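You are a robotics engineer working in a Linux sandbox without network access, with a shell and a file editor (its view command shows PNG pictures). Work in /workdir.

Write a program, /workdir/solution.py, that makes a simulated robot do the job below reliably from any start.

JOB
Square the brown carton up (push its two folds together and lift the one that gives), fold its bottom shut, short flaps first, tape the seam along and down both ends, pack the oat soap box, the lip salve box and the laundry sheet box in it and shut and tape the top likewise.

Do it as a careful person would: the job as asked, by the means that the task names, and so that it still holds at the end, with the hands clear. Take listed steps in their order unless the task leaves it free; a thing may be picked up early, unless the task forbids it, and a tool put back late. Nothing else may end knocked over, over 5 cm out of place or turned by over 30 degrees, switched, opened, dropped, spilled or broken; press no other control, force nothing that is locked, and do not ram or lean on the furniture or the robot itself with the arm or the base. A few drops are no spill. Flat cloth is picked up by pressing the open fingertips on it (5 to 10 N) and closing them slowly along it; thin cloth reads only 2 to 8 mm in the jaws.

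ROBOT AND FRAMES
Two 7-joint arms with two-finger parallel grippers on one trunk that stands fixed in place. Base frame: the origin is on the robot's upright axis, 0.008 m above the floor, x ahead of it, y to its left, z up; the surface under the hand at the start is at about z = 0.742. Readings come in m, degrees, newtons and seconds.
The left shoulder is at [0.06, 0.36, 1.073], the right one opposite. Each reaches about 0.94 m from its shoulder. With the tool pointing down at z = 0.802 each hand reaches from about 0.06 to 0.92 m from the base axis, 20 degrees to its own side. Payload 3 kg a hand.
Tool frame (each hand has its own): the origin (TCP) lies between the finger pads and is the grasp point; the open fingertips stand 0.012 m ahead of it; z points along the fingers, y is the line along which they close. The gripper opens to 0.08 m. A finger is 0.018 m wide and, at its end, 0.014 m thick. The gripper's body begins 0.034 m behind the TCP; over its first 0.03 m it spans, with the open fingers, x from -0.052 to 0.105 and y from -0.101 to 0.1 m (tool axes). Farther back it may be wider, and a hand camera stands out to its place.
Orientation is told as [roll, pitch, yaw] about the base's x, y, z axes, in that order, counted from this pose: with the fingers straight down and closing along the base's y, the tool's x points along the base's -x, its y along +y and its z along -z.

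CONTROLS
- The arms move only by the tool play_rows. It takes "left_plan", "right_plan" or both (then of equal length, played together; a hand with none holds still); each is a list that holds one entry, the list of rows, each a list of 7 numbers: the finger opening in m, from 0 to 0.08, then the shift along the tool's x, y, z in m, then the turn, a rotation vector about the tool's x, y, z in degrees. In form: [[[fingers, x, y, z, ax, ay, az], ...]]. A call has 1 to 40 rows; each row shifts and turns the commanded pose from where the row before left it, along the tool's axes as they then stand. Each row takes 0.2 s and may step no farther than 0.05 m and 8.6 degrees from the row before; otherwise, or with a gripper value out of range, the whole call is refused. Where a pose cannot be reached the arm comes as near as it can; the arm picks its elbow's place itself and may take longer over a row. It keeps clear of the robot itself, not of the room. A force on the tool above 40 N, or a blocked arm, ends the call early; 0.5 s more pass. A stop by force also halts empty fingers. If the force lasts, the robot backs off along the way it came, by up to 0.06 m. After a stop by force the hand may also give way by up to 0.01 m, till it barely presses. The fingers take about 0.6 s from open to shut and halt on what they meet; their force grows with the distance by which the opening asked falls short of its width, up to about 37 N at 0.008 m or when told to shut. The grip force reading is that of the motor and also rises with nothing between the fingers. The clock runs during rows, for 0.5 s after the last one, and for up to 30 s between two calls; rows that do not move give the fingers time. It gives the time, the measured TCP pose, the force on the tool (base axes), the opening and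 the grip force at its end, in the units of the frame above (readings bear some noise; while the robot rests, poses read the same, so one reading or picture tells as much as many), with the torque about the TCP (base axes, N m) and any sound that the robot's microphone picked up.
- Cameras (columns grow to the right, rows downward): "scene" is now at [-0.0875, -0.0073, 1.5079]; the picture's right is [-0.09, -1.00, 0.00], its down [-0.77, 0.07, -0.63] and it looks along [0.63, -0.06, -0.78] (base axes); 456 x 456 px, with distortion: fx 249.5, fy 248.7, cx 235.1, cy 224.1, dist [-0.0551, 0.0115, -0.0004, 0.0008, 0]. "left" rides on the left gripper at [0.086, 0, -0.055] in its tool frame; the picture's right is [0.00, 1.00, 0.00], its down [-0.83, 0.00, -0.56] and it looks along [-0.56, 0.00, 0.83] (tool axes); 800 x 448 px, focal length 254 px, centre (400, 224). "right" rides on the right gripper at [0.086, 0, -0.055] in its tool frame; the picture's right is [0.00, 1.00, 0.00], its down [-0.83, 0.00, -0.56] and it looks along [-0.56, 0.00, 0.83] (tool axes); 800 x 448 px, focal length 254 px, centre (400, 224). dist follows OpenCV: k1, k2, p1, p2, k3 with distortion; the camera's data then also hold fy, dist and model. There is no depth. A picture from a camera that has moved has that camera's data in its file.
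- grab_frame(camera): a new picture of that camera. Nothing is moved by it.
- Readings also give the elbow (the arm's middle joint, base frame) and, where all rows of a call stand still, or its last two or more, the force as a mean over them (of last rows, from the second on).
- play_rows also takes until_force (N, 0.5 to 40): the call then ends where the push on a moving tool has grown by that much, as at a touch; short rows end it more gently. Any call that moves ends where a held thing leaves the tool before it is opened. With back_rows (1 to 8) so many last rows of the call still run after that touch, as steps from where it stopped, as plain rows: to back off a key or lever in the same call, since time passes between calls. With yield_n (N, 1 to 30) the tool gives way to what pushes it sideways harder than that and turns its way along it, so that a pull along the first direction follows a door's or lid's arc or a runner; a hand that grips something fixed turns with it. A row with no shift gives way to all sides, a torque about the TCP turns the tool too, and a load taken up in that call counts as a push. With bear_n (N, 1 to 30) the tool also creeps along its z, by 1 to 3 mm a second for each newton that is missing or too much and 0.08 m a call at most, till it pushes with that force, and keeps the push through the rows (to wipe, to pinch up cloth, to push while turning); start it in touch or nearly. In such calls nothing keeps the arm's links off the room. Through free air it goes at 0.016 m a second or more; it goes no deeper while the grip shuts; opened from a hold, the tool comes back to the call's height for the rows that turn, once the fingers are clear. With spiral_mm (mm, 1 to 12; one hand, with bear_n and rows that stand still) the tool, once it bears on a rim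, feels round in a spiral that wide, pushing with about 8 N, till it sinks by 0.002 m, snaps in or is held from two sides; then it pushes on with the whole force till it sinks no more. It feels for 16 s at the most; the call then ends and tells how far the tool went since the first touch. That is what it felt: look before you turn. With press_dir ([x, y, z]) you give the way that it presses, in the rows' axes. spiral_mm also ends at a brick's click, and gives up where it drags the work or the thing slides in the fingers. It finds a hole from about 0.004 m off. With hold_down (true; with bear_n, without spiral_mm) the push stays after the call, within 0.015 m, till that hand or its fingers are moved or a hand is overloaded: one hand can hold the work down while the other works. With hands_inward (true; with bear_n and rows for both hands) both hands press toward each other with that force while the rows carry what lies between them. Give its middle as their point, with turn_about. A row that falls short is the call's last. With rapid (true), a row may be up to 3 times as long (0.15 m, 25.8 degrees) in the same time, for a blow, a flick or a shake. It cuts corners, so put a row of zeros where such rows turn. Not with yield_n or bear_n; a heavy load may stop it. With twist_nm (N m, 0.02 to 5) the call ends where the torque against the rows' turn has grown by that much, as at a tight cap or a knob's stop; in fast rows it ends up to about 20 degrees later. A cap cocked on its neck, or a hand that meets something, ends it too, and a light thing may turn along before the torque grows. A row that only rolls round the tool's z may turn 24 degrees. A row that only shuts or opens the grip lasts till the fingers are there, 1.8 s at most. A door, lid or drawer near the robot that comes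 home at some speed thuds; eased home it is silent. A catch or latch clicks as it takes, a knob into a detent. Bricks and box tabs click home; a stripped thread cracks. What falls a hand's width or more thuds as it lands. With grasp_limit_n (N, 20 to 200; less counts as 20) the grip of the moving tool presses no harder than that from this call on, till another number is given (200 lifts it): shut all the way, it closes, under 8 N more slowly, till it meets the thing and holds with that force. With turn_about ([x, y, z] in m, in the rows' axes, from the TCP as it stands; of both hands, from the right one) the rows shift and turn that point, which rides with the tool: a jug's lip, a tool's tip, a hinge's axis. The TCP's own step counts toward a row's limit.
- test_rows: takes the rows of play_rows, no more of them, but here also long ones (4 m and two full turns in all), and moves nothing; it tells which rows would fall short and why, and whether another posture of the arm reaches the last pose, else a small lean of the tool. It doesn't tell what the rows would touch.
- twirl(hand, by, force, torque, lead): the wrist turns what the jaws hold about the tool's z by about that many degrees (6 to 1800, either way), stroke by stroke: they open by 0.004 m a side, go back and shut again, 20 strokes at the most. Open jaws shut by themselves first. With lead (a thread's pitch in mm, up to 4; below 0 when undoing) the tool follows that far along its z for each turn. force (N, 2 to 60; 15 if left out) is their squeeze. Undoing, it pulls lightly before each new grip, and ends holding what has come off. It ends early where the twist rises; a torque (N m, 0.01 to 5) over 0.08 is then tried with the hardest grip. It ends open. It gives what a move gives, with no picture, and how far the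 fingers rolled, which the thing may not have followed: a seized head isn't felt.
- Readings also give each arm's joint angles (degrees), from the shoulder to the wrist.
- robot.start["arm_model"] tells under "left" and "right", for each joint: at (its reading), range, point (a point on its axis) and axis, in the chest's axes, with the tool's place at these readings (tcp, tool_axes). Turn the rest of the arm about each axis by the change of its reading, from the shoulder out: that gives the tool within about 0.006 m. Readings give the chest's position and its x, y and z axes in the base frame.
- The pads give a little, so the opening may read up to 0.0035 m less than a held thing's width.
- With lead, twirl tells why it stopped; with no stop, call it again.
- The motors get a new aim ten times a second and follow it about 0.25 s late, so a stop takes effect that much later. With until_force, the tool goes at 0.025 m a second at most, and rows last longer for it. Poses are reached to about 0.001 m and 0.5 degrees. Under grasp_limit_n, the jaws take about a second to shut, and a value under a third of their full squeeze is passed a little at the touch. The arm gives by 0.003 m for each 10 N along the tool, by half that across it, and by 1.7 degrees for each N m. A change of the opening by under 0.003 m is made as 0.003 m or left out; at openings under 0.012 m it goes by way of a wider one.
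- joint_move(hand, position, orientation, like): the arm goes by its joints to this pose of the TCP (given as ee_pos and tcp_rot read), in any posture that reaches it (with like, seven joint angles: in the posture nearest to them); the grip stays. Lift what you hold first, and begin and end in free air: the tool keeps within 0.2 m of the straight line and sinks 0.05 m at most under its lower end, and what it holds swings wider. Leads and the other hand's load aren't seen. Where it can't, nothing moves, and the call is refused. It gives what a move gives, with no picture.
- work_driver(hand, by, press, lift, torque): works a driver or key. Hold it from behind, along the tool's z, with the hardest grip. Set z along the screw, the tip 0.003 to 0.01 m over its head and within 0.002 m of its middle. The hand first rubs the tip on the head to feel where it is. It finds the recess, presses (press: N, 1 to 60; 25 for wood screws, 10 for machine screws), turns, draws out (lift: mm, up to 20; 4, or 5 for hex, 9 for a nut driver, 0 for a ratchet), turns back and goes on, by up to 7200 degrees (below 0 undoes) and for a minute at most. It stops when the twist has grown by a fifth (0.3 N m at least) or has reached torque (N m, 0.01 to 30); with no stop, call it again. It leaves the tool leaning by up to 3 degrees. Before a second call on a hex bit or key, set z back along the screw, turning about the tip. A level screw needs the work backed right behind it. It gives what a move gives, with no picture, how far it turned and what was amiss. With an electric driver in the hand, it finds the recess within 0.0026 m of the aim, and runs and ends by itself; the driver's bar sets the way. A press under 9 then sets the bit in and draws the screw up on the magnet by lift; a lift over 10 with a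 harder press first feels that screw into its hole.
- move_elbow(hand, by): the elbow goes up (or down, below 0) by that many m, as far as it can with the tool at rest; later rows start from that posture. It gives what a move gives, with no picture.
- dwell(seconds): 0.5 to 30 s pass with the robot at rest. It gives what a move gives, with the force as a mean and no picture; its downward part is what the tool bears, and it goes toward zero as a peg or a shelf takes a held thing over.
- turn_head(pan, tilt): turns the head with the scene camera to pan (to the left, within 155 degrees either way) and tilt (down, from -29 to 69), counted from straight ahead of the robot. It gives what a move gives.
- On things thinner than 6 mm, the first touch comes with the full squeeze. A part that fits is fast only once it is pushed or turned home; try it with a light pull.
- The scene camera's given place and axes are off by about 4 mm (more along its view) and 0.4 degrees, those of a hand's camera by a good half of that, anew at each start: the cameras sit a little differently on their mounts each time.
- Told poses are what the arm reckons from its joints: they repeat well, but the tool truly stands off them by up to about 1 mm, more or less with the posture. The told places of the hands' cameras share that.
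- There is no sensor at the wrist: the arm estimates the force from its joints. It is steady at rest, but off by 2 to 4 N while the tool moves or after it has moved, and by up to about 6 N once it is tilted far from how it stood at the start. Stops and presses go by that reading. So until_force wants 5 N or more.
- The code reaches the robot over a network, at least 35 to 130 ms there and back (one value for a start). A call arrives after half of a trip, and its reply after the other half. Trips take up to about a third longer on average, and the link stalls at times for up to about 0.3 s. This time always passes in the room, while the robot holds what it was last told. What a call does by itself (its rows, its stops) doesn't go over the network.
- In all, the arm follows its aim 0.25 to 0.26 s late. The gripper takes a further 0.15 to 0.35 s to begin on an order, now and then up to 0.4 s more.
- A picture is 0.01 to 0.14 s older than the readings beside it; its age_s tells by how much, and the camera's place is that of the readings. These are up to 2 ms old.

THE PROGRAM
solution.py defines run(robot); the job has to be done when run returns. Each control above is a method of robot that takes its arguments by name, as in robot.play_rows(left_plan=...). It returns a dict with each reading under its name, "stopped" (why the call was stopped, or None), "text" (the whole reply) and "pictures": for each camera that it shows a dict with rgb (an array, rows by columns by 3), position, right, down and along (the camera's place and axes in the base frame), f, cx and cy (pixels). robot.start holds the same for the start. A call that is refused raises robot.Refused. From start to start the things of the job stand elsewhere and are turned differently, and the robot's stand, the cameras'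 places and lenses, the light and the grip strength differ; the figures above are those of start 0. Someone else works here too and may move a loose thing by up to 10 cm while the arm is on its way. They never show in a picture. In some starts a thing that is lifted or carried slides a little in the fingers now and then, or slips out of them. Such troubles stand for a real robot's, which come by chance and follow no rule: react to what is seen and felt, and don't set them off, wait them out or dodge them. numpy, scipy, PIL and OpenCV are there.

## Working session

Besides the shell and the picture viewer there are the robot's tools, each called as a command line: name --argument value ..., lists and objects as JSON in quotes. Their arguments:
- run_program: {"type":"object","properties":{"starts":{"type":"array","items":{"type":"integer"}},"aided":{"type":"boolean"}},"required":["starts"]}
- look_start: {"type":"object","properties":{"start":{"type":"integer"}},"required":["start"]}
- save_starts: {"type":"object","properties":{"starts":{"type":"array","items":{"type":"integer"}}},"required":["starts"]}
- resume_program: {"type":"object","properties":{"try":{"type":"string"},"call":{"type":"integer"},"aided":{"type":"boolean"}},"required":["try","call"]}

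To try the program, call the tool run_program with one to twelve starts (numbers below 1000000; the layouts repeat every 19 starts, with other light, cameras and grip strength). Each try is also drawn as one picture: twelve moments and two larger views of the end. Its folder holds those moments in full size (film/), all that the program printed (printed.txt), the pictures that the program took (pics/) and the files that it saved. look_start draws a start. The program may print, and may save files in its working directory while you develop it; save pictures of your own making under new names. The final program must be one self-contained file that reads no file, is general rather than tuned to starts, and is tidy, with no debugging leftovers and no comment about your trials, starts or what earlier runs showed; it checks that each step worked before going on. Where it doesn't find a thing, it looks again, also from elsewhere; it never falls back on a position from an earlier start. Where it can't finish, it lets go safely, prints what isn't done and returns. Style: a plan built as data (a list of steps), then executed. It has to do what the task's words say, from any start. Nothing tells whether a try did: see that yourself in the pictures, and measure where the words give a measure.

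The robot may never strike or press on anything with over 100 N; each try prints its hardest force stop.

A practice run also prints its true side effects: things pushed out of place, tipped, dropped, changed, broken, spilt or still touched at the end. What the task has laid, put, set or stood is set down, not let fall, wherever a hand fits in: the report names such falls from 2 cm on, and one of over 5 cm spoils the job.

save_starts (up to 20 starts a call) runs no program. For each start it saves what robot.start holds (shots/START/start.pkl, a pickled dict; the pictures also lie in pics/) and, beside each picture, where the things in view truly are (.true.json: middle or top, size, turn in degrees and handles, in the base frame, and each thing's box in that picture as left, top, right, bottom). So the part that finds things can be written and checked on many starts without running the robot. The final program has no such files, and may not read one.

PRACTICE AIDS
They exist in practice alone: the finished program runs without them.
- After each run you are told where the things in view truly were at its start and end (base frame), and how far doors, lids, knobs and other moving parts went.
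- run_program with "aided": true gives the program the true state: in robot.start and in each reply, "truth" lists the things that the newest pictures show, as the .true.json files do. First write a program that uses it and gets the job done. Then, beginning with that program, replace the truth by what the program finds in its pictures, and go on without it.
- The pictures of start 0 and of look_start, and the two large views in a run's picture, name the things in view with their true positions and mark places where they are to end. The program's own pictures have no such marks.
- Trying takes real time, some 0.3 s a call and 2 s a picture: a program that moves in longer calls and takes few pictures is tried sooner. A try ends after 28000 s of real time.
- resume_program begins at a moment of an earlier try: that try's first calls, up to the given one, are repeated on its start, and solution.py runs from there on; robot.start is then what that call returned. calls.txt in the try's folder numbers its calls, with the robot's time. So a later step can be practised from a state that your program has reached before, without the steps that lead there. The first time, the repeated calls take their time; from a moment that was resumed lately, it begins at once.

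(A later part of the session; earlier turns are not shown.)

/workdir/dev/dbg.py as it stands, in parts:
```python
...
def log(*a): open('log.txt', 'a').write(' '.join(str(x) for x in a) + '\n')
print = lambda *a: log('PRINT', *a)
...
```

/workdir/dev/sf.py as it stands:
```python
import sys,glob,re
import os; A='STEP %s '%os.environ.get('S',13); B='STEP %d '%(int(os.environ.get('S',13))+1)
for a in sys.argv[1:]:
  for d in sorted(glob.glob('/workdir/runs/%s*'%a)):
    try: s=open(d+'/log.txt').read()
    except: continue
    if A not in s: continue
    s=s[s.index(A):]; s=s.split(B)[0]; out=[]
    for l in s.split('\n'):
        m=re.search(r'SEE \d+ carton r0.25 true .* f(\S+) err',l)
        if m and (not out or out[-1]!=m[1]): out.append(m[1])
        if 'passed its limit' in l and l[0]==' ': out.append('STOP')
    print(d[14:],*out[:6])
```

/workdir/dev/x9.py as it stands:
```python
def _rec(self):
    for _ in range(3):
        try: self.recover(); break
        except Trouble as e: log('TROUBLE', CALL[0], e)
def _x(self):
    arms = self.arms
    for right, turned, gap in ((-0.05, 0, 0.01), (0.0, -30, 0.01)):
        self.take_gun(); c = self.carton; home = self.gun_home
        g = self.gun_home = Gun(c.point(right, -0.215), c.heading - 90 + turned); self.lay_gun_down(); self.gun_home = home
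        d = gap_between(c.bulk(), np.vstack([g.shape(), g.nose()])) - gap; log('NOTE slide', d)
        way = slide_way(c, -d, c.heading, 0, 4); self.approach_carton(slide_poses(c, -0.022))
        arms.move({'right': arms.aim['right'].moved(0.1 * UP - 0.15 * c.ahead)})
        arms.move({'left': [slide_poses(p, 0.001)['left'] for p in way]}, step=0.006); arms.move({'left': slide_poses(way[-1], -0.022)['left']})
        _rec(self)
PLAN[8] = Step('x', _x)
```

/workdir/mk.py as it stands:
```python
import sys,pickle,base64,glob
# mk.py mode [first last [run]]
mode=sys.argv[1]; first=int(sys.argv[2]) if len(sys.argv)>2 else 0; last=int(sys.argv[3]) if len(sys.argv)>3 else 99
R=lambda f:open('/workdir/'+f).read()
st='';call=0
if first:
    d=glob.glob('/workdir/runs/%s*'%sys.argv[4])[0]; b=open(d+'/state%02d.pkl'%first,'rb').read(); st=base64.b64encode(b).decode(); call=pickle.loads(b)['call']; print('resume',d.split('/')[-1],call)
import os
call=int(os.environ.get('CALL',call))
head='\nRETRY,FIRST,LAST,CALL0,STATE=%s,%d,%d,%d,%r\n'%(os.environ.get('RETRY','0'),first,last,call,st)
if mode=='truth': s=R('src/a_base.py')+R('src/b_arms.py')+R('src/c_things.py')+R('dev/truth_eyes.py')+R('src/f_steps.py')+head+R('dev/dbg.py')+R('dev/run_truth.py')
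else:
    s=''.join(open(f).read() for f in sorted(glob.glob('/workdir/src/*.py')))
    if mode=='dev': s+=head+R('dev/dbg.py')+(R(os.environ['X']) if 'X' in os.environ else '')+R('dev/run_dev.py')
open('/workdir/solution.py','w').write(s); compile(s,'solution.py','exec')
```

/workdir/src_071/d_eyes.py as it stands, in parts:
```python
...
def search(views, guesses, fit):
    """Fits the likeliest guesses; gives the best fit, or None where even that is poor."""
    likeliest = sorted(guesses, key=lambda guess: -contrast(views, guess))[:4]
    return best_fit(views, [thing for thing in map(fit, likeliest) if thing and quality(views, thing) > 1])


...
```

```bash
cd /workdir && cat dev/mock.py | cut -c1-220; grep -n "slide" dev/*.py | grep -v "^dev/e[0-9]" | cut -c1-200
```

```text
# offline smoke test of solution.py: ideal world, no pictures.  mock.py layouts...
import os,sys,pickle,shutil
import numpy as np
os.chdir('/workdir'); G=globals()
exec(''.join(open('dev/%s.py'%f).read().split('if __name__')[0]+'\n' for f in ('off2','tr','draw','top')),G)
for k in map(int,sys.argv[1:]):
    M={'__name__':'m'}; import types; sys.modules['m']=types.ModuleType('m'); exec(compile(open('/workdir/solution.py').read(),'solution.py','exec'),M)
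    o=G['layout'](k); S=G['S0']; H=M['HANDS']; R=M['Rotation']; K=G['K']; rep=M['replace']
    conv=lambda t:M[type(t).__name__](**t.__dict__)
    class Robot:
        class Refused(Exception): pass
        def __init__(s): s.start=S; s.o=dict(S,text='heard: rip, snap',stopped=None); s.n=0; s.low=[]
        def pose(s,h): return G['Pose'](np.array(s.o[h+'_ee_pos']),R.from_euler('xyz',s.o[h+'_tcp_rot'],degrees=True).as_matrix()@M['FINGERS_DOWN'],s.o[h+'_width'])
        def put(s,h,p,q): s.o.update({h+'_ee_pos':p.place,h+'_tcp_rot':R.from_matrix(p.axes@M['FINGERS_DOWN']).as_euler('xyz',degrees=True),h+'_width':p.opening,h+'_joint angles':np.degrees(q)})
        def play_rows(s,**kw):
            s.n+=1; s.o['stopped']=None
            for h in H:
                if h+'_plan' not in kw: continue
                P=[s.pose(h)]
                for r in kw[h+'_plan'][0]:
                    assert 0<=r[0]<=0.08 and np.linalg.norm(r[1:4])<=0.05 and np.linalg.norm(r[4:])<=8.6,r
                    P.append(G['Pose'](P[-1].place+P[-1].axes@r[1:4],P[-1].axes@M['turn'](r[4:],1),r[0]))
                    if 'until_force' in kw and P[-1].place[2]<o['carton'].foot[2]+(0.025 if kw['until_force']==8 else 0.014): s.o['stopped']='as was asked'; break
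                q,m=K[h].follow(P[::4]+P[-1:],s.o[h+'_joint angles']); s.put(h,P[-1],q[-1]); n=len(P)
                if m<-1: s.low.append('%s:%s%d'%([f.f_code.co_name for f,_ in __import__('traceback').walk_stack(sys._getframe()) if isinstance(f.f_locals.get('self'),JOB)][0],h[0],m))
            s.o['time']+=0.2*n+0.5; return dict(s.o)
        def joint_move(s,hand,position,orientation,like):
            s.o.update({hand+'_ee_pos':position,hand+'_tcp_rot':orientation,hand+'_joint angles':like}); s.o['time']+=2.5; return dict(s.o,stopped=None)
        def dwell(s,seconds): s.o['time']+=seconds; return dict(s.o)
        def grab_frame(s,camera): return dict(s.o)
    JOB=M.get('_Job',M['Job']); turned=[0]
    def fc(v,c,reach,height=0): return conv(o['carton']) if height else c
    def fb(v,b,reach): return rep(b,**{a:getattr(next(o[n] for n in M['BOXES'] if o[n].size==b.size),a) for a in ('foot','heading')}) if reach==0.35 else b
    def ts(v,c):
        if sys._getframe(1).f_code.co_name!='bottom_up': return 1
        turned[0]+=1; return turned[0]<2
    M.update(find_carton=fc,still_there=lambda v,c:True,find_gun=lambda v,g,r:conv(o['gun']),find_box=fb,taped_share=ts,find_table_edge=lambda v,c:conv(o['edge']),best_fit=lambda v,f:f[-1])
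    M['shows_inside']=lambda *a:True; M['Eyes'].views=lambda s,*c,**k:[None]*len(c); M['Arms'].holds=lambda s,h,w:True
    shutil.rmtree('/tmp/mock%d'%k,ignore_errors=True); os.makedirs('/tmp/mock%d'%k); os.chdir('/tmp/mock%d'%k)
    r=Robot(); M['run'](r); print(k,'t%.0f'%r.o['time'],*r.low,*([l[:150] for l in open('log.txt').read().split('\n')[-4:] if not l.startswith((' ','STEP')) or 'File' in l] if os.path.exists('log.txt') else []),flush=Tru
dev/old_steps.py:90:    def slide_to(self, spot):
dev/old_steps.py:99:        self.travel(slide_poses(carton, -0.025))
dev/old_steps.py:100:        arms.move(together([slide_poses(place, 0.001) for place in (carton, *way, last)]), step=0.006)
dev/old_steps.py:101:        arms.move(slide_poses(last, -0.025), step=0.006)
dev/old_steps.py:105:        self.slide_to(self.tape_spot)
dev/old_steps.py:108:        self.slide_to(self.fold_spot)
dev/x9.py:10:        d = gap_between(c.bulk(), np.vstack([g.shape(), g.nose()])) - gap; log('NOTE slide', d)
dev/x9.py:11:        way = slide_way(c, -d, c.heading, 0, 4); self.approach_carton(slide_poses(c, -0.022))
dev/x9.py:13:        arms.move({'left': [slide_poses(p, 0.001)['left'] for p in way]}, step=0.006); arms.move({'left': slide_poses(way[-1], -0.022)['left']})
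```

```bash
cd /workdir && tail -12 /tmp/mock2/log.txt | cut -c1-220; grep -n "choose" dev/dbg.py | cut -c1-260
```

```text
  File "solution.py", line 1977, in call
    if step.chore: job.place_for(step.chore)
                   ~~~~~~~~~~~~~^^^^^^^^^^^^
  File "solution.py", line 1509, in place_for
    slide = plan_slide(self.room(), carton, chore)
  File "solution.py", line 1253, in plan_slide
    return choose([(), *sorted(slides, key=length), *sorted(detours, key=length)], margins, favour=ENOUGH - SECOND_BEST)
  File "solution.py", line 1960, in choose
    v = list(margins(o)); log('   CHOSE', show(o) if isinstance(o, Thing) else [show(x) if isinstance(x, Thing) else round(float(x), 2) for x in o], 'm%.0f#%d %.0fs' % (min(v), np.argmin(v), _time.time() - t0))
                                                                                                                           ~~~~~^^^
TypeError: float() argument must be a string or a real number, not 'tuple'
```

```bash
cd /workdir && export OMP_NUM_THREADS=1 && sed -i 's/else round(float(x), 2) for x in o/else np.round(x, 2).tolist() for x in o/' dev/dbg.py && sed -i 's/slide_way(c, -d, c.heading, 0, 4)/slide_way(c, [(c.heading, -d)], 4)/' dev/x9.py && RETRY=1 python3 mk.py dev 0 99 >/dev/null; time python3 dev/mock.py 2 13 2>&1 | tail -8 | cut -c1-200; python3 mk.py dev 8 8 071_start64
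```

```text
2 t209 TypeError: float() argument must be a string or a real number, not 'tuple'  
13 t206 TypeError: float() argument must be a string or a real number, not 'tuple'  
resume 071_start64 105
real	0m27.971s
user	0m27.522s
sys	0m0.099s
```

resume_program --try "071_start64" --call 105 --aided true

```text
start 64: the program ran to its end; ended at 236 s after 0 calls; force stops 0; side effects: none; picture: runs/072_start64/film.png
truly, at the start (base frame, m): brown carton middle [0.648, -0.218, 0.752], turned -73.0 degrees; oat soap box middle [0.645, 0.068, 0.771], turned -11.0 degrees; brown carton inside top [0.605, -0.232, 0.829], turned -73.0 degrees; lip salve box middle [0.667, 0.149, 0.766], turned -20.0 degrees; laundry sheet box middle [0.687, 0.227, 0.77], turned -13.0 degrees; brown carton left bottom flap middle [0.556, -0.21, 0.759], turned to 0.0 degrees (shut 90.0, open 0.0); brown carton front bottom flap middle [0.563, -0.245, 0.752], turned to 0.0 degrees (shut 90.0, open 0.0); brown carton back bottom flap middle [0.607, -0.388, 0.761], turned to 0.0 degrees (shut 90.0, open 0.0); brown carton left wall middle [0.637, -0.185, 0.759], turned to 2.0 degrees (shut 90.0, open 0.0); brown carton back wall middle [0.692, -0.362, 0.761], turned to 178.0 degrees (shut 90.0, open 0.0); toiletries tray middle [0.666, 0.146, 0.756], turned -15.0 degrees; brown carton left top flap middle [0.718, -0.16, 0.759], turned to 0.0 degrees (shut 90.0, open 0.0); brown carton front top flap middle [0.733, -0.192, 0.752], turned to 0.0 degrees (shut 90.0, open 0.0); brown carton back top flap middle [0.777, -0.335, 0.761], turned to 0.0 degrees (shut 90.0, open 0.0)
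truly, at the end (base frame, m): brown carton middle [0.582, -0.198, 0.877], turned -20.0 degrees; oat soap box middle [0.645, 0.068, 0.771], turned -11.0 degrees; brown carton inside top [0.609, -0.126, 0.922], turned -20.0 degrees; lip salve box middle [0.667, 0.149, 0.766], turned -20.0 degrees; laundry sheet box middle [0.687, 0.227, 0.77], turned -13.0 degrees; brown carton front bottom flap middle [0.593, -0.169, 0.951], turned to 52.0 degrees (shut 90.0, open 0.0); brown carton back bottom flap middle [0.63, -0.083, 0.951], turned to 52.0 degrees (shut 90.0, open 0.0); brown carton left bottom flap middle [0.542, -0.102, 0.925], turned to 88.6 degrees (shut 90.0, open 0.0); brown carton right bottom flap middle [0.681, -0.151, 0.925], turned to 88.7 degrees (shut 90.0, open 0.0); brown carton left wall middle [0.507, -0.088, 0.877], turned to 87.9 degrees (shut 90.0, open 0.0); brown carton back wall middle [0.64, -0.055, 0.877], turned to 92.1 degrees (shut 90.0, open 0.0); brown carton right wall middle [0.716, -0.165, 0.877], turned to 87.9 degrees (shut 90.0, open 0.0); brown carton left top flap middle [0.507, -0.088, 0.792], turned to 0.1 degrees (shut 90.0, open 0.0); brown carton front top flap middle [0.583, -0.197, 0.788], turned to 1.0 degrees (shut 90.0, open 0.0); brown carton back top flap middle [0.64, -0.055, 0.788], turned to 0.2 degrees (shut 90.0, open 0.0); brown carton right top flap middle [0.716, -0.165, 0.792], turned to 0.0 degrees (shut 90.0, open 0.0)
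truly, parts that move: brown carton left bottom flap turns from 90 (shut) to 0 (open) degrees: 0 at the start, 0 to 144.2 on the way, 88.6 at the end; brown carton front bottom flap turns from 90 (shut) to 0 (open) degrees: 0 at the start, -0.1 to 90.3 on the way, 52 at the end; brown carton back bottom flap turns from 90 (shut) to 0 (open) degrees: 0 at the start, -0.4 to 90.3 on the way, 52 at the end; brown carton left wall turns from 90 (shut) to 0 (open) degrees: 2 at the start, 2 to 134.1 on the way, 87.9 at the end; brown carton back wall turns from 90 (shut) to 0 (open) degrees: 178 at the start, 45.9 to 178 on the way, 92.1 at the end; brown carton left top flap turns from 90 (shut) to 0 (open) degrees: 0 at the start, 0 to 0.1 on the way, 0.1 at the end; brown carton front top flap turns from 90 (shut) to 0 (open) degrees: 0 at the start, 0 to 1 on the way, 1 at the end; brown carton back top flap turns from 90 (shut) to 0 (open) degrees: 0 at the start, -0.1 to 0.2 on the way, 0.2 at the end
```

```bash
cd /workdir && export OMP_NUM_THREADS=1 && grep -ln "CHOSE" dev/*.py; sed -i 's/else round(float(x), 2) for x in o/else np.round(x, 2).tolist() for x in o/' dev/run_dev.py; RETRY=1 python3 mk.py dev 0 99 >/dev/null; time python3 dev/mock.py 2 13 2>&1 | tail -8 | cut -c1-200; python3 mk.py dev 8 8 071_start64
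```

```text
dev/run_dev.py
2 t825 END t825 
13 t829 END t829 
resume 071_start64 105
real	1m21.298s
user	1m20.109s
sys	0m0.149s
```

resume_program --try "071_start64" --call 105 --aided true

```text
start 64: the program ran to its end; ended at 407 s after 96 calls; force stops 0; side effects: none; picture: runs/073_start64/film.png
truly, at the start (base frame, m): brown carton middle [0.648, -0.218, 0.752], turned -73.0 degrees; oat soap box middle [0.645, 0.068, 0.771], turned -11.0 degrees; brown carton inside top [0.605, -0.232, 0.829], turned -73.0 degrees; lip salve box middle [0.667, 0.149, 0.766], turned -20.0 degrees; laundry sheet box middle [0.687, 0.227, 0.77], turned -13.0 degrees; brown carton left bottom flap middle [0.556, -0.21, 0.759], turned to 0.0 degrees (shut 90.0, open 0.0); brown carton front bottom flap middle [0.563, -0.245, 0.752], turned to 0.0 degrees (shut 90.0, open 0.0); brown carton back bottom flap middle [0.607, -0.388, 0.761], turned to 0.0 degrees (shut 90.0, open 0.0); brown carton left wall middle [0.637, -0.185, 0.759], turned to 2.0 degrees (shut 90.0, open 0.0); brown carton back wall middle [0.692, -0.362, 0.761], turned to 178.0 degrees (shut 90.0, open 0.0); toiletries tray middle [0.666, 0.146, 0.756], turned -15.0 degrees; brown carton left top flap middle [0.718, -0.16, 0.759], turned to 0.0 degrees (shut 90.0, open 0.0); brown carton front top flap middle [0.733, -0.192, 0.752], turned to 0.0 degrees (shut 90.0, open 0.0); brown carton back top flap middle [0.777, -0.335, 0.761], turned to 0.0 degrees (shut 90.0, open 0.0)
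truly, at the end (base frame, m): brown carton middle [0.638, -0.195, 0.877], turned 21.0 degrees; oat soap box middle [0.645, 0.068, 0.771], turned -11.0 degrees; brown carton inside top [0.611, -0.123, 0.922], turned 21.0 degrees; lip salve box middle [0.667, 0.149, 0.766], turned -20.0 degrees; laundry sheet box middle [0.687, 0.227, 0.77], turned -13.0 degrees; brown carton back bottom flap middle [0.603, -0.085, 0.928], turned to 90.2 degrees (shut 90.0, open 0.0); brown carton front bottom flap middle [0.624, -0.159, 0.928], turned to 90.3 degrees (shut 90.0, open 0.0); brown carton left bottom flap middle [0.545, -0.149, 0.924], turned to 90.0 degrees (shut 90.0, open 0.0); brown carton right bottom flap middle [0.682, -0.095, 0.924], turned to 90.0 degrees (shut 90.0, open 0.0); brown carton back wall middle [0.59, -0.049, 0.877], turned to 92.5 degrees (shut 90.0, open 0.0); brown carton left wall middle [0.509, -0.161, 0.877], turned to 87.5 degrees (shut 90.0, open 0.0); brown carton right wall middle [0.718, -0.083, 0.877], turned to 87.5 degrees (shut 90.0, open 0.0); brown carton back top flap middle [0.59, -0.05, 0.788], turned to 1.2 degrees (shut 90.0, open 0.0); brown carton front top flap middle [0.637, -0.195, 0.788], turned to 1.0 degrees (shut 90.0, open 0.0); brown carton left top flap middle [0.509, -0.161, 0.792], turned to 0.1 degrees (shut 90.0, open 0.0)
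truly, parts that move: brown carton left bottom flap turns from 90 (shut) to 0 (open) degrees: 0 at the start, 0 to 90 on the way, 90 at the end; brown carton front bottom flap turns from 90 (shut) to 0 (open) degrees: 0 at the start, 0 to 90.4 on the way, 90.3 at the end; brown carton back bottom flap turns from 90 (shut) to 0 (open) degrees: 0 at the start, 0 to 90.3 on the way, 90.2 at the end; brown carton left wall turns from 90 (shut) to 0 (open) degrees: 2 at the start, 2 to 87.9 on the way, 87.5 at the end; brown carton back wall turns from 90 (shut) to 0 (open) degrees: 178 at the start, 92.1 to 178 on the way, 92.5 at the end; brown carton left top flap turns from 90 (shut) to 0 (open) degrees: 0 at the start, 0 to 0.1 on the way, 0.1 at the end; brown carton front top flap turns from 90 (shut) to 0 (open) degrees: 0 at the start, 0 to 1.2 on the way, 1 at the end; brown carton back top flap turns from 90 (shut) to 0 (open) degrees: 0 at the start, 0 to 1.2 on the way, 1.2 at the end
```

```bash
cd /workdir && cat > dev/tp.py <<'E'
import sys,glob,re
# per taping: opening (in 0.3 mm over the first) at each press, '*' for rip
for a in sys.argv[1:]:
  for d in sorted(glob.glob('/workdir/runs/%s*'%a)):
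    try: L=open(d+'/log.txt').read().split('\n')
    except: continue
    s='';w0=None;n=0
    for l in L:
        m=re.search(r'\| r .* w([\d.]+)',l)
        if 'pressed ' in l:
            s+='| '; n+=1
            if n==4: print(d[14:],w0,s)
        elif m:
            w=float(m[1])
            if w>45: s='';w0=None;n=0; continue
            w0=w0 or w; v=max(0,round((w-w0)/.3)); s+=('%d'%v if v<10 else '(%d)'%v)+('*' if 'rip' in l else '')
        elif s[-1:]!=' ': s+=' '
E
python3 dev/tp.py 073; python3 sm.py 073
```

```text
073_start64 21.9 00000001* 11* 11*1| 00*00*00*0| 000000*00*00*00* 1* 0* 0* 1* 1* | 02* 2* 2* | 
== 073_start64 
```

```bash
cd /workdir && RETRY=1 python3 mk.py dev 13 16 071_start64
```

```text
resume 071_start64 464
```

resume_program --try "071_start64" --call 464 --aided true

```text
start 64: the program ran to its end; ended at 1228 s after 164 calls; force stops 0; side effects: none; picture: runs/074_start64/film.png
truly, at the start (base frame, m): brown carton middle [0.648, -0.218, 0.752], turned -73.0 degrees; oat soap box middle [0.645, 0.068, 0.771], turned -11.0 degrees; brown carton inside top [0.605, -0.232, 0.829], turned -73.0 degrees; lip salve box middle [0.667, 0.149, 0.766], turned -20.0 degrees; laundry sheet box middle [0.687, 0.227, 0.77], turned -13.0 degrees; brown carton left bottom flap middle [0.556, -0.21, 0.759], turned to 0.0 degrees (shut 90.0, open 0.0); brown carton front bottom flap middle [0.563, -0.245, 0.752], turned to 0.0 degrees (shut 90.0, open 0.0); brown carton back bottom flap middle [0.607, -0.388, 0.761], turned to 0.0 degrees (shut 90.0, open 0.0); brown carton left wall middle [0.637, -0.185, 0.759], turned to 2.0 degrees (shut 90.0, open 0.0); brown carton back wall middle [0.692, -0.362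, 0.761], turned to 178.0 degrees (shut 90.0, open 0.0); toiletries tray middle [0.666, 0.146, 0.756], turned -15.0 degrees; brown carton left top flap middle [0.718, -0.16, 0.759], turned to 0.0 degrees (shut 90.0, open 0.0); brown carton front top flap middle [0.733, -0.192, 0.752], turned to 0.0 degrees (shut 90.0, open 0.0); brown carton back top flap middle [0.777, -0.335, 0.761], turned to 0.0 degrees (shut 90.0, open 0.0)
truly, at the end (base frame, m): brown carton middle [0.644, -0.305, 0.803], turned -170.0 degrees; brown carton right top flap middle [0.555, -0.242, 0.85], turned to 90.0 degrees (shut 90.0, open 0.0); brown carton front top flap middle [0.637, -0.268, 0.853], turned to 90.3 degrees (shut 90.0, open 0.0); brown carton right wall middle [0.518, -0.25, 0.803], turned to 88.0 degrees (shut 90.0, open 0.0); brown carton back top flap middle [0.618, -0.193, 0.853], turned to 90.3 degrees (shut 90.0, open 0.0); toiletries tray middle [0.666, 0.146, 0.756], turned -15.0 degrees
truly, parts that move: brown carton left bottom flap turns from 90 (shut) to 0 (open) degrees: 0 at the start, 0 to 90 on the way, 89.7 at the end; brown carton front bottom flap turns from 90 (shut) to 0 (open) degrees: 0 at the start, 0 to 90.4 on the way, 90 at the end; brown carton back bottom flap turns from 90 (shut) to 0 (open) degrees: 0 at the start, 0 to 90.3 on the way, 90 at the end; brown carton left wall turns from 90 (shut) to 0 (open) degrees: 2 at the start, 2 to 88 on the way, 88 at the end; brown carton back wall turns from 90 (shut) to 0 (open) degrees: 178 at the start, 92 to 178 on the way, 92 at the end; brown carton left top flap turns from 90 (shut) to 0 (open) degrees: 0 at the start, 0 to 142.9 on the way, 90 at the end; brown carton front top flap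 turns from 90 (shut) to 0 (open) degrees: 0 at the start, -103.5 to 90.4 on the way, 90.3 at the end; brown carton back top flap turns from 90 (shut) to 0 (open) degrees: 0 at the start, -103.5 to 90.3 on the way, 90.3 at the end
```

```bash
cd /workdir && python3 dev/tp.py 074; python3 sm.py 074; python3 dev/sf.py 074; grep -n "STEP\|NOTE" runs/074*/log.txt | cut -c1-120
```

```text
074_start64 21.9 00000111* 12* 2* | 00*00*00*0| 000000*00*00*01*11* 1* 1* 1* 1* | 01* 1* 1* | 
== 074_start64 END t1228
074_start64 0,0,6,6 0,0,-6,-6 89,87,1,-6
1:STEP 13 fold the top's short flaps call 464 t908
50:STEP 14 fold the top's long flaps call 517 t1014
64:STEP 15 tape the top's seam along and down both ends call 531 t1046
162:STEP 16 take the hands away call 626 t1222
```

```bash
cd /workdir && RETRY=1 python3 mk.py dev
```

```text
(no output)
```

run_program --starts '[59,104,105,106,107,108,111,112]' --aided true

```text
start 59: the program ran to its end; ended at 985 s after 472 calls; force stops 0; side effects: none; picture: runs/075_start59/film.png
truly, at the start (base frame, m): brown carton middle [0.562, -0.277, 0.759], turned -85.0 degrees; oat soap box middle [0.535, 0.166, 0.777], turned -148.0 degrees; brown carton inside top [0.517, -0.281, 0.836], turned -85.0 degrees; lip salve box middle [0.575, 0.092, 0.772], turned -157.0 degrees; laundry sheet box middle [0.613, 0.022, 0.776], turned -150.0 degrees; brown carton front bottom flap middle [0.473, -0.285, 0.759], turned to 0.0 degrees (shut 90.0, open 0.0); brown carton back bottom flap middle [0.486, -0.434, 0.768], turned to 0.0 degrees (shut 90.0, open 0.0); brown carton left bottom flap middle [0.474, -0.249, 0.766], turned to 0.0 degrees (shut 90.0, open 0.0); toiletries tray middle [0.573,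 0.096, 0.762], turned -152.0 degrees; brown carton back wall middle [0.575, -0.426, 0.768], turned to 178.0 degrees (shut 90.0, open 0.0); brown carton left wall middle [0.559, -0.242, 0.766], turned to 2.0 degrees (shut 90.0, open 0.0); orange t-shirt middle [0.909, 0.151, 0.793], its own corners (two of the hem, then the upper outer ends) [[0.907, 0.072, 0.763], [0.905, 0.145, 0.763], [1.012, 0.191, 0.762], [0.828, 0.103, 0.762]], the middle of its top edge [0.94, 0.233, 0.766], 21% lying open; brown carton left top flap middle [0.643, -0.234, 0.766], turned to 0.0 degrees (shut 90.0, open 0.0); brown carton front top flap middle [0.65, -0.269, 0.759], turned to 0.0 degrees (shut 90.0, open 0.0); brown carton back top flap middle [0.663, -0.418, 0.768], turned to 0.0 degrees (shut 90.0, open 0.0); washing tub middle [0.918, 0.147, 0.792], turned -95.0 degrees
truly, at the end (base frame, m): brown carton middle [0.529, -0.352, 0.81], turned -150.0 degrees; brown carton right top flap middle [0.424, -0.322, 0.857], turned to 90.0 degrees (shut 90.0, open 0.0); brown carton front top flap middle [0.511, -0.319, 0.86], turned to 90.3 degrees (shut 90.0, open 0.0); brown carton right wall middle [0.391, -0.342, 0.81], turned to 87.4 degrees (shut 90.0, open 0.0); brown carton back top flap middle [0.467, -0.255, 0.86], turned to 90.3 degrees (shut 90.0, open 0.0); brown carton left top flap middle [0.554, -0.252, 0.857], turned to 90.0 degrees (shut 90.0, open 0.0); red tape gun middle [0.594, -0.641, 0.786], turned 10.0 degrees; brown carton back wall middle [0.448, -0.222, 0.81], turned to 92.6 degrees (shut 90.0, open 0.0); toiletries tray middle [0.573, 0.096, 0.762], turned -152.0 degrees; brown carton left wall middle [0.586, -0.232, 0.81], turned to 87.4 degrees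 (shut 90.0, open 0.0)
truly, parts that move: brown carton front bottom flap turns from 90 (shut) to 0 (open) degrees: 0 at the start, -0.3 to 90.3 on the way, 90 at the end; brown carton back bottom flap turns from 90 (shut) to 0 (open) degrees: 0 at the start, -0.4 to 90.3 on the way, 90 at the end; brown carton left bottom flap turns from 90 (shut) to 0 (open) degrees: 0 at the start, 0 to 145.3 on the way, 89.7 at the end; brown carton back wall turns from 90 (shut) to 0 (open) degrees: 178 at the start, 45.9 to 178 on the way, 92.6 at the end; brown carton left wall turns from 90 (shut) to 0 (open) degrees: 2 at the start, 2 to 134.1 on the way, 87.4 at the end; brown carton left top flap turns from 90 (shut) to 0 (open) degrees: 0 at the start, 0 to 145 on the way, 90 at the end; brown carton front top flap turns from 90 (shut) to 0 (open) degrees: 0 at the start, -102.4 to 90.3 on the way, 90.3 at the end; brown carton back top flap turns from 90 (shut) to 0 (open) degrees: 0 at the start, -103 to 90.4 on the way, 90.3 at the end

start 104: the program ran to its end; ended at 1041 s after 516 calls; force stops 0; side effects: none; picture: runs/075_start104/film.png
truly, at the start (base frame, m): brown carton middle [0.628, -0.282, 0.753], turned -63.0 degrees; oat soap box middle [0.67, 0.023, 0.771], turned -10.0 degrees; brown carton inside top [0.589, -0.302, 0.829], turned -63.0 degrees; lip salve box middle [0.691, 0.104, 0.766], turned -19.0 degrees; laundry sheet box middle [0.711, 0.182, 0.77], turned -12.0 degrees; brown carton left bottom flap middle [0.537, -0.289, 0.759], turned to 0.0 degrees (shut 90.0, open 0.0); brown carton front bottom flap middle [0.549, -0.323, 0.753], turned to 0.0 degrees (shut 90.0, open 0.0); toiletries tray middle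 [0.69, 0.1, 0.756], turned -14.0 degrees; brown carton left wall middle [0.612, -0.251, 0.759], turned to 2.0 degrees (shut 90.0, open 0.0); brown carton back bottom flap middle [0.618, -0.456, 0.762], turned to 0.0 degrees (shut 90.0, open 0.0); brown carton back wall middle [0.697, -0.415, 0.762], turned to 178.0 degrees (shut 90.0, open 0.0); brown carton left top flap middle [0.688, -0.212, 0.759], turned to 0.0 degrees (shut 90.0, open 0.0); brown carton front top flap middle [0.708, -0.241, 0.753], turned to 0.0 degrees (shut 90.0, open 0.0); brown carton back top flap middle [0.776, -0.375, 0.762], turned to 0.0 degrees (shut 90.0, open 0.0)
truly, at the end (base frame, m): brown carton middle [0.616, -0.352, 0.803], turned -170.0 degrees; brown carton right top flap middle [0.527, -0.288, 0.85], turned to 90.0 degrees (shut 90.0, open 0.0); brown carton front top flap middle [0.609, -0.315, 0.854], turned to 90.3 degrees (shut 90.0, open 0.0); brown carton right wall middle [0.49, -0.296, 0.803], turned to 87.8 degrees (shut 90.0, open 0.0); brown carton back top flap middle [0.591, -0.239, 0.854], turned to 90.3 degrees (shut 90.0, open 0.0); brown carton left top flap middle [0.673, -0.266, 0.85], turned to 90.0 degrees (shut 90.0, open 0.0); red tape gun middle [0.667, -0.619, 0.78], turned 22.0 degrees
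truly, parts that move: brown carton left bottom flap turns from 90 (shut) to 0 (open) degrees: 0 at the start, 0 to 144 on the way, 89.7 at the end; brown carton front bottom flap turns from 90 (shut) to 0 (open) degrees: 0 at the start, -1.2 to 90.3 on the way, 90 at the end; brown carton left wall turns from 90 (shut) to 0 (open) degrees: 2 at the start, 2 to 133.7 on the way, 87.8 at the end; brown carton back bottom flap turns from 90 (shut) to 0 (open) degrees: 0 at the start, -1.5 to 90.3 on the way, 90 at the end; brown carton back wall turns from 90 (shut) to 0 (open) degrees: 178 at the start, 46.3 to 178 on the way, 92.2 at the end; brown carton left top flap turns from 90 (shut) to 0 (open) degrees: 0 at the start, 0 to 144 on the way, 90 at the end; brown carton front top flap turns from 90 (shut) to 0 (open) degrees: 0 at the start, -102.7 to 90.3 on the way, 90.3 at the end; brown carton back top flap turns from 90 (shut) to 0 (open) degrees: 0 at the start, -102.8 to 90.3 on the way, 90.3 at the end

start 105: the program ran to its end; ended at 819 s after 417 calls; force stops 0; side effects: none; picture: runs/075_start105/film.png
truly, at the start (base frame, m): brown carton middle [0.635, -0.09, 0.762], turned -88.0 degrees; oat soap box middle [0.723, 0.227, 0.78], turned 91.0 degrees; brown carton inside top [0.59, -0.092, 0.838], turned -88.0 degrees; lip salve box middle [0.639, 0.232, 0.775], turned 82.0 degrees; laundry sheet box middle [0.559, 0.236, 0.779], turned 89.0 degrees; brown carton back bottom flap middle [0.552, -0.243, 0.771], turned to 0.0 degrees (shut 90.0, open 0.0); brown carton front bottom flap middle [0.546, -0.094, 0.762], turned to 0.0 degrees (shut 90.0, open 0.0); brown carton left bottom flap middle [0.548, -0.058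, 0.768], turned to 0.0 degrees (shut 90.0, open 0.0); brown carton back wall middle [0.641, -0.24, 0.771], turned to 178.0 degrees (shut 90.0, open 0.0); brown carton left wall middle [0.633, -0.055, 0.768], turned to 2.0 degrees (shut 90.0, open 0.0); brown carton back top flap middle [0.73, -0.236, 0.771], turned to 0.0 degrees (shut 90.0, open 0.0); brown carton front top flap middle [0.723, -0.086, 0.762], turned to 0.0 degrees (shut 90.0, open 0.0); brown carton left top flap middle [0.718, -0.051, 0.768], turned to 0.0 degrees (shut 90.0, open 0.0); toiletries tray middle [0.643, 0.231, 0.765], turned 87.0 degrees
truly, at the end (base frame, m): brown carton middle [0.653, -0.116, 0.812], turned 160.0 degrees; toiletries tray middle [0.643, 0.231, 0.765], turned 87.0 degrees; brown carton right top flap middle [0.607, -0.017, 0.859], turned to 90.0 degrees (shut 90.0, open 0.0); brown carton right wall middle [0.571, -0.005, 0.812], turned to 87.5 degrees (shut 90.0, open 0.0)
truly, parts that move: brown carton back bottom flap turns from 90 (shut) to 0 (open) degrees: 0 at the start, -0.9 to 90.3 on the way, 90 at the end; brown carton front bottom flap turns from 90 (shut) to 0 (open) degrees: 0 at the start, -0.4 to 90.3 on the way, 90 at the end; brown carton left bottom flap turns from 90 (shut) to 0 (open) degrees: 0 at the start, 0 to 143.6 on the way, 89.7 at the end; brown carton back wall turns from 90 (shut) to 0 (open) degrees: 178 at the start, 46.2 to 178 on the way, 92.5 at the end; brown carton left wall turns from 90 (shut) to 0 (open) degrees: 2 at the start, 2 to 133.8 on the way, 87.5 at the end; brown carton back top flap turns from 90 (shut) to 0 (open) degrees: 0 at the start, -102.1 to 90.3 on the way, 90.3 at the end; brown carton front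 top flap turns from 90 (shut) to 0 (open) degrees: 0 at the start, -102.8 to 90.3 on the way, 90.3 at the end; brown carton left top flap turns from 90 (shut) to 0 (open) degrees: 0 at the start, 0 to 144.1 on the way, 90 at the end

start 106: the program ran to its end; ended at 1269 s after 631 calls; force stops 0; side effects: none; picture: runs/075_start106/film.png
truly, at the start (base frame, m): brown carton middle [0.704, -0.12, 0.758], turned -83.0 degrees; oat soap box middle [0.656, 0.107, 0.776], turned -55.0 degrees; brown carton inside top [0.66, -0.125, 0.834], turned -83.0 degrees; lip salve box middle [0.729, 0.15, 0.771], turned -64.0 degrees; laundry sheet box middle [0.798, 0.191, 0.775], turned -57.0 degrees; brown carton front bottom flap middle [0.616, -0.131, 0.758], turned to 0.0 degrees (shut 90.0, open 0.0); brown carton left bottom flap middle [0.616, -0.095, 0.764], turned to 0.0 degrees (shut 90.0, open 0.0); brown carton back bottom flap middle [0.635, -0.28, 0.767], turned to 0.0 degrees (shut 90.0, open 0.0); brown carton left wall middle [0.7, -0.085, 0.764], turned to 2.0 degrees (shut 90.0, open 0.0); brown carton back wall middle [0.723, -0.269, 0.767], turned to 178.0 degrees (shut 90.0, open 0.0); toiletries tray middle [0.725, 0.148, 0.761], turned -59.0 degrees; brown carton left top flap middle [0.784, -0.075, 0.764], turned to 0.0 degrees (shut 90.0, open 0.0); brown carton front top flap middle [0.793, -0.109, 0.758], turned to 0.0 degrees (shut 90.0, open 0.0); brown carton back top flap middle [0.811, -0.258, 0.767], turned to 0.0 degrees (shut 90.0, open 0.0)
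truly, at the end (base frame, m): brown carton middle [0.682, -0.291, 0.808], turned -180.0 degrees; brown carton right top flap middle [0.606, -0.214, 0.855], turned to 90.0 degrees (shut 90.0, open 0.0); brown carton front top flap middle [0.682, -0.253, 0.859], turned to 90.3 degrees (shut 90.0, open 0.0); brown carton right wall middle [0.568, -0.215, 0.808], turned to 88.4 degrees (shut 90.0, open 0.0)
truly, parts that move: brown carton front bottom flap turns from 90 (shut) to 0 (open) degrees: 0 at the start, -1.2 to 90.3 on the way, 90 at the end; brown carton left bottom flap turns from 90 (shut) to 0 (open) degrees: 0 at the start, 0 to 147 on the way, 89.7 at the end; brown carton back bottom flap turns from 90 (shut) to 0 (open) degrees: 0 at the start, -1.2 to 90.3 on the way, 90 at the end; brown carton left wall turns from 90 (shut) to 0 (open) degrees: 2 at the start, 2 to 133.6 on the way, 88.4 at the end; brown carton back wall turns from 90 (shut) to 0 (open) degrees: 178 at the start, 46.4 to 178 on the way, 91.6 at the end; brown carton left top flap turns from 90 (shut) to 0 (open) degrees: 0 at the start, 0 to 145.6 on the way, 90 at the end; brown carton front top flap turns from 90 (shut) to 0 (open) degrees: 0 at the start, -102.9 to 90.3 on the way, 90.3 at the end; brown carton back top flap turns from 90 (shut) to 0 (open) degrees: 0 at the start, -102.4 to 90.3 on the way, 90.3 at the end

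start 107: the program ran to its end; ended at 1009 s after 513 calls; force stops 0; side effects: none; picture: runs/075_start107/film.png
truly, at the start (base frame, m): brown carton middle [0.686, 0.025, 0.746], turned -101.0 degrees; oat soap box middle [0.521, 0.427, 0.765], turned -168.0 degrees; brown carton inside top [0.643, 0.034, 0.823], turned -101.0 degrees; lip salve box middle [0.533, 0.344, 0.76], turned -177.0 degrees; laundry sheet box middle [0.544, 0.265, 0.764], turned -170.0 degrees; toiletries tray middle [0.532, 0.348, 0.75], turned -172.0 degrees; brown carton back bottom flap middle [0.57, -0.105, 0.755], turned to 0.0 degrees (shut 90.0, open 0.0); brown carton back wall middle [0.657, -0.122, 0.755], turned to 178.0 degrees (shut 90.0, open 0.0); brown carton right bottom flap middle [0.567, -0.14, 0.749], turned to -0.0 degrees (shut 90.0, open 0.0); brown carton back top flap middle [0.745, -0.139, 0.755], turned to 0.0 degrees (shut 90.0, open 0.0); brown carton front bottom flap middle [0.599, 0.042, 0.746], turned to 0.0 degrees (shut 90.0, open 0.0); brown carton left bottom flap middle [0.61, 0.076, 0.753], turned to 0.0 degrees (shut 90.0, open 0.0); brown carton left wall middle [0.693, 0.06, 0.753], turned to 2.0 degrees (shut 90.0, open 0.0); brown carton front top flap middle [0.774, 0.008, 0.746], turned to 0.0 degrees (shut 90.0, open 0.0); brown carton left top flap middle [0.776, 0.043, 0.753], turned to 0.0 degrees (shut 90.0, open 0.0); red tape gun middle [0.709, -0.389, 0.774], turned 7.0 degrees
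truly, at the end (base frame, m): brown carton middle [0.618, -0.05, 0.797], turned 170.0 degrees; brown carton right top flap middle [0.558, 0.039, 0.844], turned to 90.0 degrees (shut 90.0, open 0.0); toiletries tray middle [0.532, 0.348, 0.75], turned -172.0 degrees; brown carton back top flap middle [0.635, 0.064, 0.847], turned to 90.3 degrees (shut 90.0, open 0.0); brown carton right wall middle [0.52, 0.045, 0.797], turned to 88.7 degrees (shut 90.0, open 0.0); brown carton back wall middle [0.642, 0.101, 0.797], turned to 91.3 degrees (shut 90.0, open 0.0); brown carton front top flap middle [0.625, -0.013, 0.848], turned to 90.3 degrees (shut 90.0, open 0.0)
truly, parts that move: brown carton back bottom flap turns from 90 (shut) to 0 (open) degrees: 0 at the start, -1.5 to 90.3 on the way, 90 at the end; brown carton back wall turns from 90 (shut) to 0 (open) degrees: 178 at the start, 46.1 to 178 on the way, 91.3 at the end; brown carton right bottom flap turns from 90 (shut) to 0 (open) degrees: -0 at the start, -0 to 145 on the way, 89.7 at the end; brown carton back top flap turns from 90 (shut) to 0 (open) degrees: 0 at the start, -102 to 90.3 on the way, 90.3 at the end; brown carton front bottom flap turns from 90 (shut) to 0 (open) degrees: 0 at the start, -1.2 to 90.3 on the way, 90 at the end; brown carton left bottom flap turns from 90 (shut) to 0 (open) degrees: 0 at the start, 0 to 142.9 on the way, 89.7 at the end; brown carton left wall turns from 90 (shut) to 0 (open) degrees: 2 at the start, 2 to 133.9 on the way, 88.7 at the end; brown carton front top flap turns from 90 (shut) to 0 (open) degrees: 0 at the start, -102.1 to 90.3 on the way, 90.3 at the end

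start 108: the program ran to its end; ended at 1354 s after 647 calls; force stops 10, the hardest at 76 N; side effects: none; picture: runs/075_start108/film.png
truly, at the start (base frame, m): brown carton middle [0.707, -0.277, 0.753], turned -109.0 degrees; oat soap box middle [0.794, -0.029, 0.771], turned 61.0 degrees; brown carton inside top [0.665, -0.262, 0.83], turned -109.0 degrees; lip salve box middle [0.723, 0.016, 0.766], turned 52.0 degrees; laundry sheet box middle [0.656, 0.059, 0.77], turned 59.0 degrees; brown carton back bottom flap middle [0.575, -0.39, 0.762], turned to 0.0 degrees (shut 90.0, open 0.0); brown carton back wall middle [0.659, -0.419, 0.762], turned to 178.0 degrees (shut 90.0, open 0.0); brown carton front bottom flap middle [0.623, -0.248, 0.753], turned to 0.0 degrees (shut 90.0, open 0.0); brown carton left bottom flap middle [0.638, -0.216, 0.759], turned to 0.0 degrees (shut 90.0, open 0.0); brown carton back top flap middle [0.744, -0.447, 0.762], turned to 0.0 degrees (shut 90.0, open 0.0); brown carton left wall middle [0.719, -0.243, 0.759], turned to 2.0 degrees (shut 90.0, open 0.0); brown carton front top flap middle [0.791, -0.305, 0.753], turned to 0.0 degrees (shut 90.0, open 0.0); brown carton left top flap middle [0.799, -0.27, 0.759], turned to 0.0 degrees (shut 90.0, open 0.0); toiletries tray middle [0.727, 0.014, 0.756], turned 57.0 degrees; red tape gun middle [0.639, -0.671, 0.78], turned -14.0 degrees
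truly, at the end (base frame, m): brown carton middle [0.682, -0.221, 0.803], turned -150.0 degrees; laundry sheet box middle [0.626, -0.156, 0.826], turned 129.0 degrees; brown carton right top flap middle [0.537, -0.216, 0.888], turned to -12.2 degrees (shut 90.0, open 0.0); brown carton front top flap middle [0.692, -0.239, 0.886], turned to -32.9 degrees (shut 90.0, open 0.0); brown carton right wall middle [0.543, -0.212, 0.803], turned to 87.4 degrees (shut 90.0, open 0.0); red tape gun middle [0.639, -0.67, 0.78], turned -14.0 degrees; brown carton back top flap middle [0.598, -0.089, 0.892], turned to -4.2 degrees (shut 90.0, open 0.0)
truly, parts that move: brown carton back bottom flap turns from 90 (shut) to 0 (open) degrees: 0 at the start, -1.5 to 90.3 on the way, 90 at the end; brown carton back wall turns from 90 (shut) to 0 (open) degrees: 178 at the start, 46.8 to 178 on the way, 92.6 at the end; brown carton front bottom flap turns from 90 (shut) to 0 (open) degrees: 0 at the start, -0.9 to 90.3 on the way, 90 at the end; brown carton left bottom flap turns from 90 (shut) to 0 (open) degrees: 0 at the start, 0 to 143.9 on the way, 89.7 at the end; brown carton back top flap turns from 90 (shut) to 0 (open) degrees: 0 at the start, -102.1 to 11.6 on the way, -4.2 at the end; brown carton left wall turns from 90 (shut) to 0 (open) degrees: 2 at the start, 2 to 133.2 on the way, 87.4 at the end; brown carton front top flap turns from 90 (shut) to 0 (open) degrees: 0 at the start, -101.5 to 1.4 on the way, -32.9 at the end; brown carton left top flap turns from 90 (shut) to 0 (open) degrees: 0 at the start, 0 to 117.8 on the way, 64.8 at the end

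start 111: the program ran to its end; ended at 413 s after 237 calls; force stops 0; side effects: none; picture: runs/075_start111/film.png
truly, at the start (base frame, m): brown carton middle [0.672, -0.286, 0.756], turned -100.0 degrees; oat soap box middle [0.649, -0.081, 0.774], turned 14.0 degrees; brown carton inside top [0.628, -0.278, 0.832], turned -100.0 degrees; lip salve box middle [0.634, 0.002, 0.769], turned 5.0 degrees; laundry sheet box middle [0.621, 0.08, 0.773], turned 12.0 degrees; brown carton back bottom flap middle [0.559, -0.418, 0.765], turned to 0.0 degrees (shut 90.0, open 0.0); brown carton right bottom flap middle [0.557, -0.454, 0.758], turned to -0.0 degrees (shut 90.0, open 0.0); brown carton back wall middle [0.647, -0.433, 0.765], turned to 178.0 degrees (shut 90.0, open 0.0); brown carton front bottom flap middle [0.585, -0.271, 0.756], turned to 0.0 degrees (shut 90.0, open 0.0); brown carton left bottom flap middle [0.594, -0.237, 0.762], turned to 0.0 degrees (shut 90.0, open 0.0); brown carton left wall middle [0.678, -0.251, 0.762], turned to 2.0 degrees (shut 90.0, open 0.0); brown carton back top flap middle [0.734, -0.448, 0.765], turned to 0.0 degrees (shut 90.0, open 0.0); toiletries tray middle [0.635, -0.002, 0.759], turned 10.0 degrees; brown carton front top flap middle [0.76, -0.3, 0.756], turned to 0.0 degrees (shut 90.0, open 0.0); brown carton left top flap middle [0.762, -0.265, 0.762], turned to 0.0 degrees (shut 90.0, open 0.0)
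truly, at the end (base frame, m): brown carton middle [0.575, -0.293, 0.88], turned -10.0 degrees; oat soap box middle [0.649, -0.081, 0.774], turned 14.0 degrees; brown carton inside top [0.588, -0.221, 0.93], turned -10.0 degrees; lip salve box middle [0.634, 0.002, 0.769], turned 5.0 degrees; laundry sheet box middle [0.621, 0.08, 0.773], turned 12.0 degrees; brown carton front bottom flap middle [0.574, -0.299, 0.969], turned to 0.1 degrees (shut 90.0, open 0.0); brown carton left bottom flap middle [0.482, -0.204, 0.97], turned to 0.1 degrees (shut 90.0, open 0.0); brown carton left wall middle [0.483, -0.198, 0.885], turned to 86.6 degrees (shut 90.0, open 0.0); brown carton right bottom flap middle [0.702, -0.244, 0.97], turned to 0.0 degrees (shut 90.0, open 0.0); brown carton front top flap middle [0.576, -0.287, 0.792], turned to 0.0 degrees (shut 90.0, open 0.0); brown carton back bottom flap middle [0.61, -0.149, 0.979], turned to -1.4 degrees (shut 90.0, open 0.0); brown carton right wall middle [0.703, -0.239, 0.885], turned to 86.6 degrees (shut 90.0, open 0.0); brown carton left top flap middle [0.484, -0.193, 0.801], turned to 0.1 degrees (shut 90.0, open 0.0)
truly, parts that move: brown carton back bottom flap turns from 90 (shut) to 0 (open) degrees: 0 at the start, -2.8 to 0.4 on the way, -1.4 at the end; brown carton right bottom flap turns from 90 (shut) to 0 (open) degrees: -0 at the start, -0 to -0 on the way, 0 at the end; brown carton back wall turns from 90 (shut) to 0 (open) degrees: 178 at the start, 46.1 to 178 on the way, 93.4 at the end; brown carton front bottom flap turns from 90 (shut) to 0 (open) degrees: 0 at the start, 0 to 0.1 on the way, 0.1 at the end; brown carton left bottom flap turns from 90 (shut) to 0 (open) degrees: 0 at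 the start, 0 to 0.1 on the way, 0.1 at the end; brown carton left wall turns from 90 (shut) to 0 (open) degrees: 2 at the start, 2 to 133.9 on the way, 86.6 at the end; brown carton back top flap turns from 90 (shut) to 0 (open) degrees: 0 at the start, 0 to 0.2 on the way, 0.2 at the end; brown carton front top flap turns from 90 (shut) to 0 (open) degrees: 0 at the start, 0 to 0 on the way, 0 at the end

start 112: the program ran to its end; ended at 951 s after 477 calls; force stops 0; side effects: none; picture: runs/075_start112/film.png
truly, at the start (base frame, m): brown carton middle [0.553, -0.18, 0.75], turned -61.0 degrees; oat soap box middle [0.641, 0.201, 0.768], turned -175.0 degrees; brown carton inside top [0.514, -0.201, 0.827], turned -61.0 degrees; lip salve box middle [0.643, 0.118, 0.763], turned 176.0 degrees; laundry sheet box middle [0.645, 0.038, 0.767], turned -177.0 degrees; brown carton back wall middle [0.625, -0.311, 0.759], turned to 178.0 degrees (shut 90.0, open 0.0); brown carton back bottom flap middle [0.547, -0.354, 0.759], turned to 0.0 degrees (shut 90.0, open 0.0); brown carton back top flap middle [0.703, -0.269, 0.759], turned to 0.0 degrees (shut 90.0, open 0.0); toiletries tray middle [0.643, 0.122, 0.753], turned -179.0 degrees; brown carton front bottom flap middle [0.475, -0.222, 0.75], turned to 0.0 degrees (shut 90.0, open 0.0); brown carton left wall middle [0.536, -0.149, 0.756], turned to 2.0 degrees (shut 90.0, open 0.0); brown carton left bottom flap middle [0.462, -0.189, 0.756], turned to 0.0 degrees (shut 90.0, open 0.0); brown carton front top flap middle [0.631, -0.137, 0.75], turned to 0.0 degrees (shut 90.0, open 0.0); brown carton left top flap middle [0.611, -0.108, 0.756], turned to 0.0 degrees (shut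 90.0, open 0.0); red tape gun middle [0.642, -0.607, 0.777], turned 17.0 degrees; orange t-shirt middle [0.918, 0.257, 0.784], its own corners (two of the hem, then the upper outer ends) [[0.923, 0.177, 0.754], [0.914, 0.25, 0.754], [1.016, 0.306, 0.753], [0.841, 0.201, 0.753]], the middle of its top edge [0.94, 0.341, 0.757], 21% lying open
truly, at the end (base frame, m): brown carton middle [0.625, -0.34, 0.801], turned -170.0 degrees; brown carton right top flap middle [0.536, -0.277, 0.847], turned to 90.0 degrees (shut 90.0, open 0.0); brown carton front top flap middle [0.618, -0.303, 0.851], turned to 90.3 degrees (shut 90.0, open 0.0); brown carton right wall middle [0.498, -0.285, 0.801], turned to 87.9 degrees (shut 90.0, open 0.0); brown carton back top flap middle [0.599, -0.228, 0.851], turned to 90.3 degrees (shut 90.0, open 0.0); red tape gun middle [0.644, -0.606, 0.777], turned 17.0 degrees; brown carton left top flap middle [0.681, -0.254, 0.847], turned to 90.0 degrees (shut 90.0, open 0.0); toiletries tray middle [0.643, 0.122, 0.753], turned -179.0 degrees
truly, parts that move: brown carton back wall turns from 90 (shut) to 0 (open) degrees: 178 at the start, 46.2 to 178 on the way, 92.1 at the end; brown carton back bottom flap turns from 90 (shut) to 0 (open) degrees: 0 at the start, -0.4 to 90.3 on the way, 90 at the end; brown carton back top flap turns from 90 (shut) to 0 (open) degrees: 0 at the start, -101.7 to 90.3 on the way, 90.3 at the end; brown carton front bottom flap turns from 90 (shut) to 0 (open) degrees: 0 at the start, -0.2 to 90.3 on the way, 90 at the end; brown carton left wall turns from 90 (shut) to 0 (open) degrees: 2 at the start, 2 to 133.8 on the way, 87.9 at the end; brown carton left bottom flap turns from 90 (shut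) to 0 (open) degrees: 0 at the start, 0 to 145 on the way, 89.7 at the end; brown carton front top flap turns from 90 (shut) to 0 (open) degrees: 0 at the start, -102.3 to 90.3 on the way, 90.3 at the end; brown carton left top flap turns from 90 (shut) to 0 (open) degrees: 0 at the start, 0 to 143.1 on the way, 90 at the end
```

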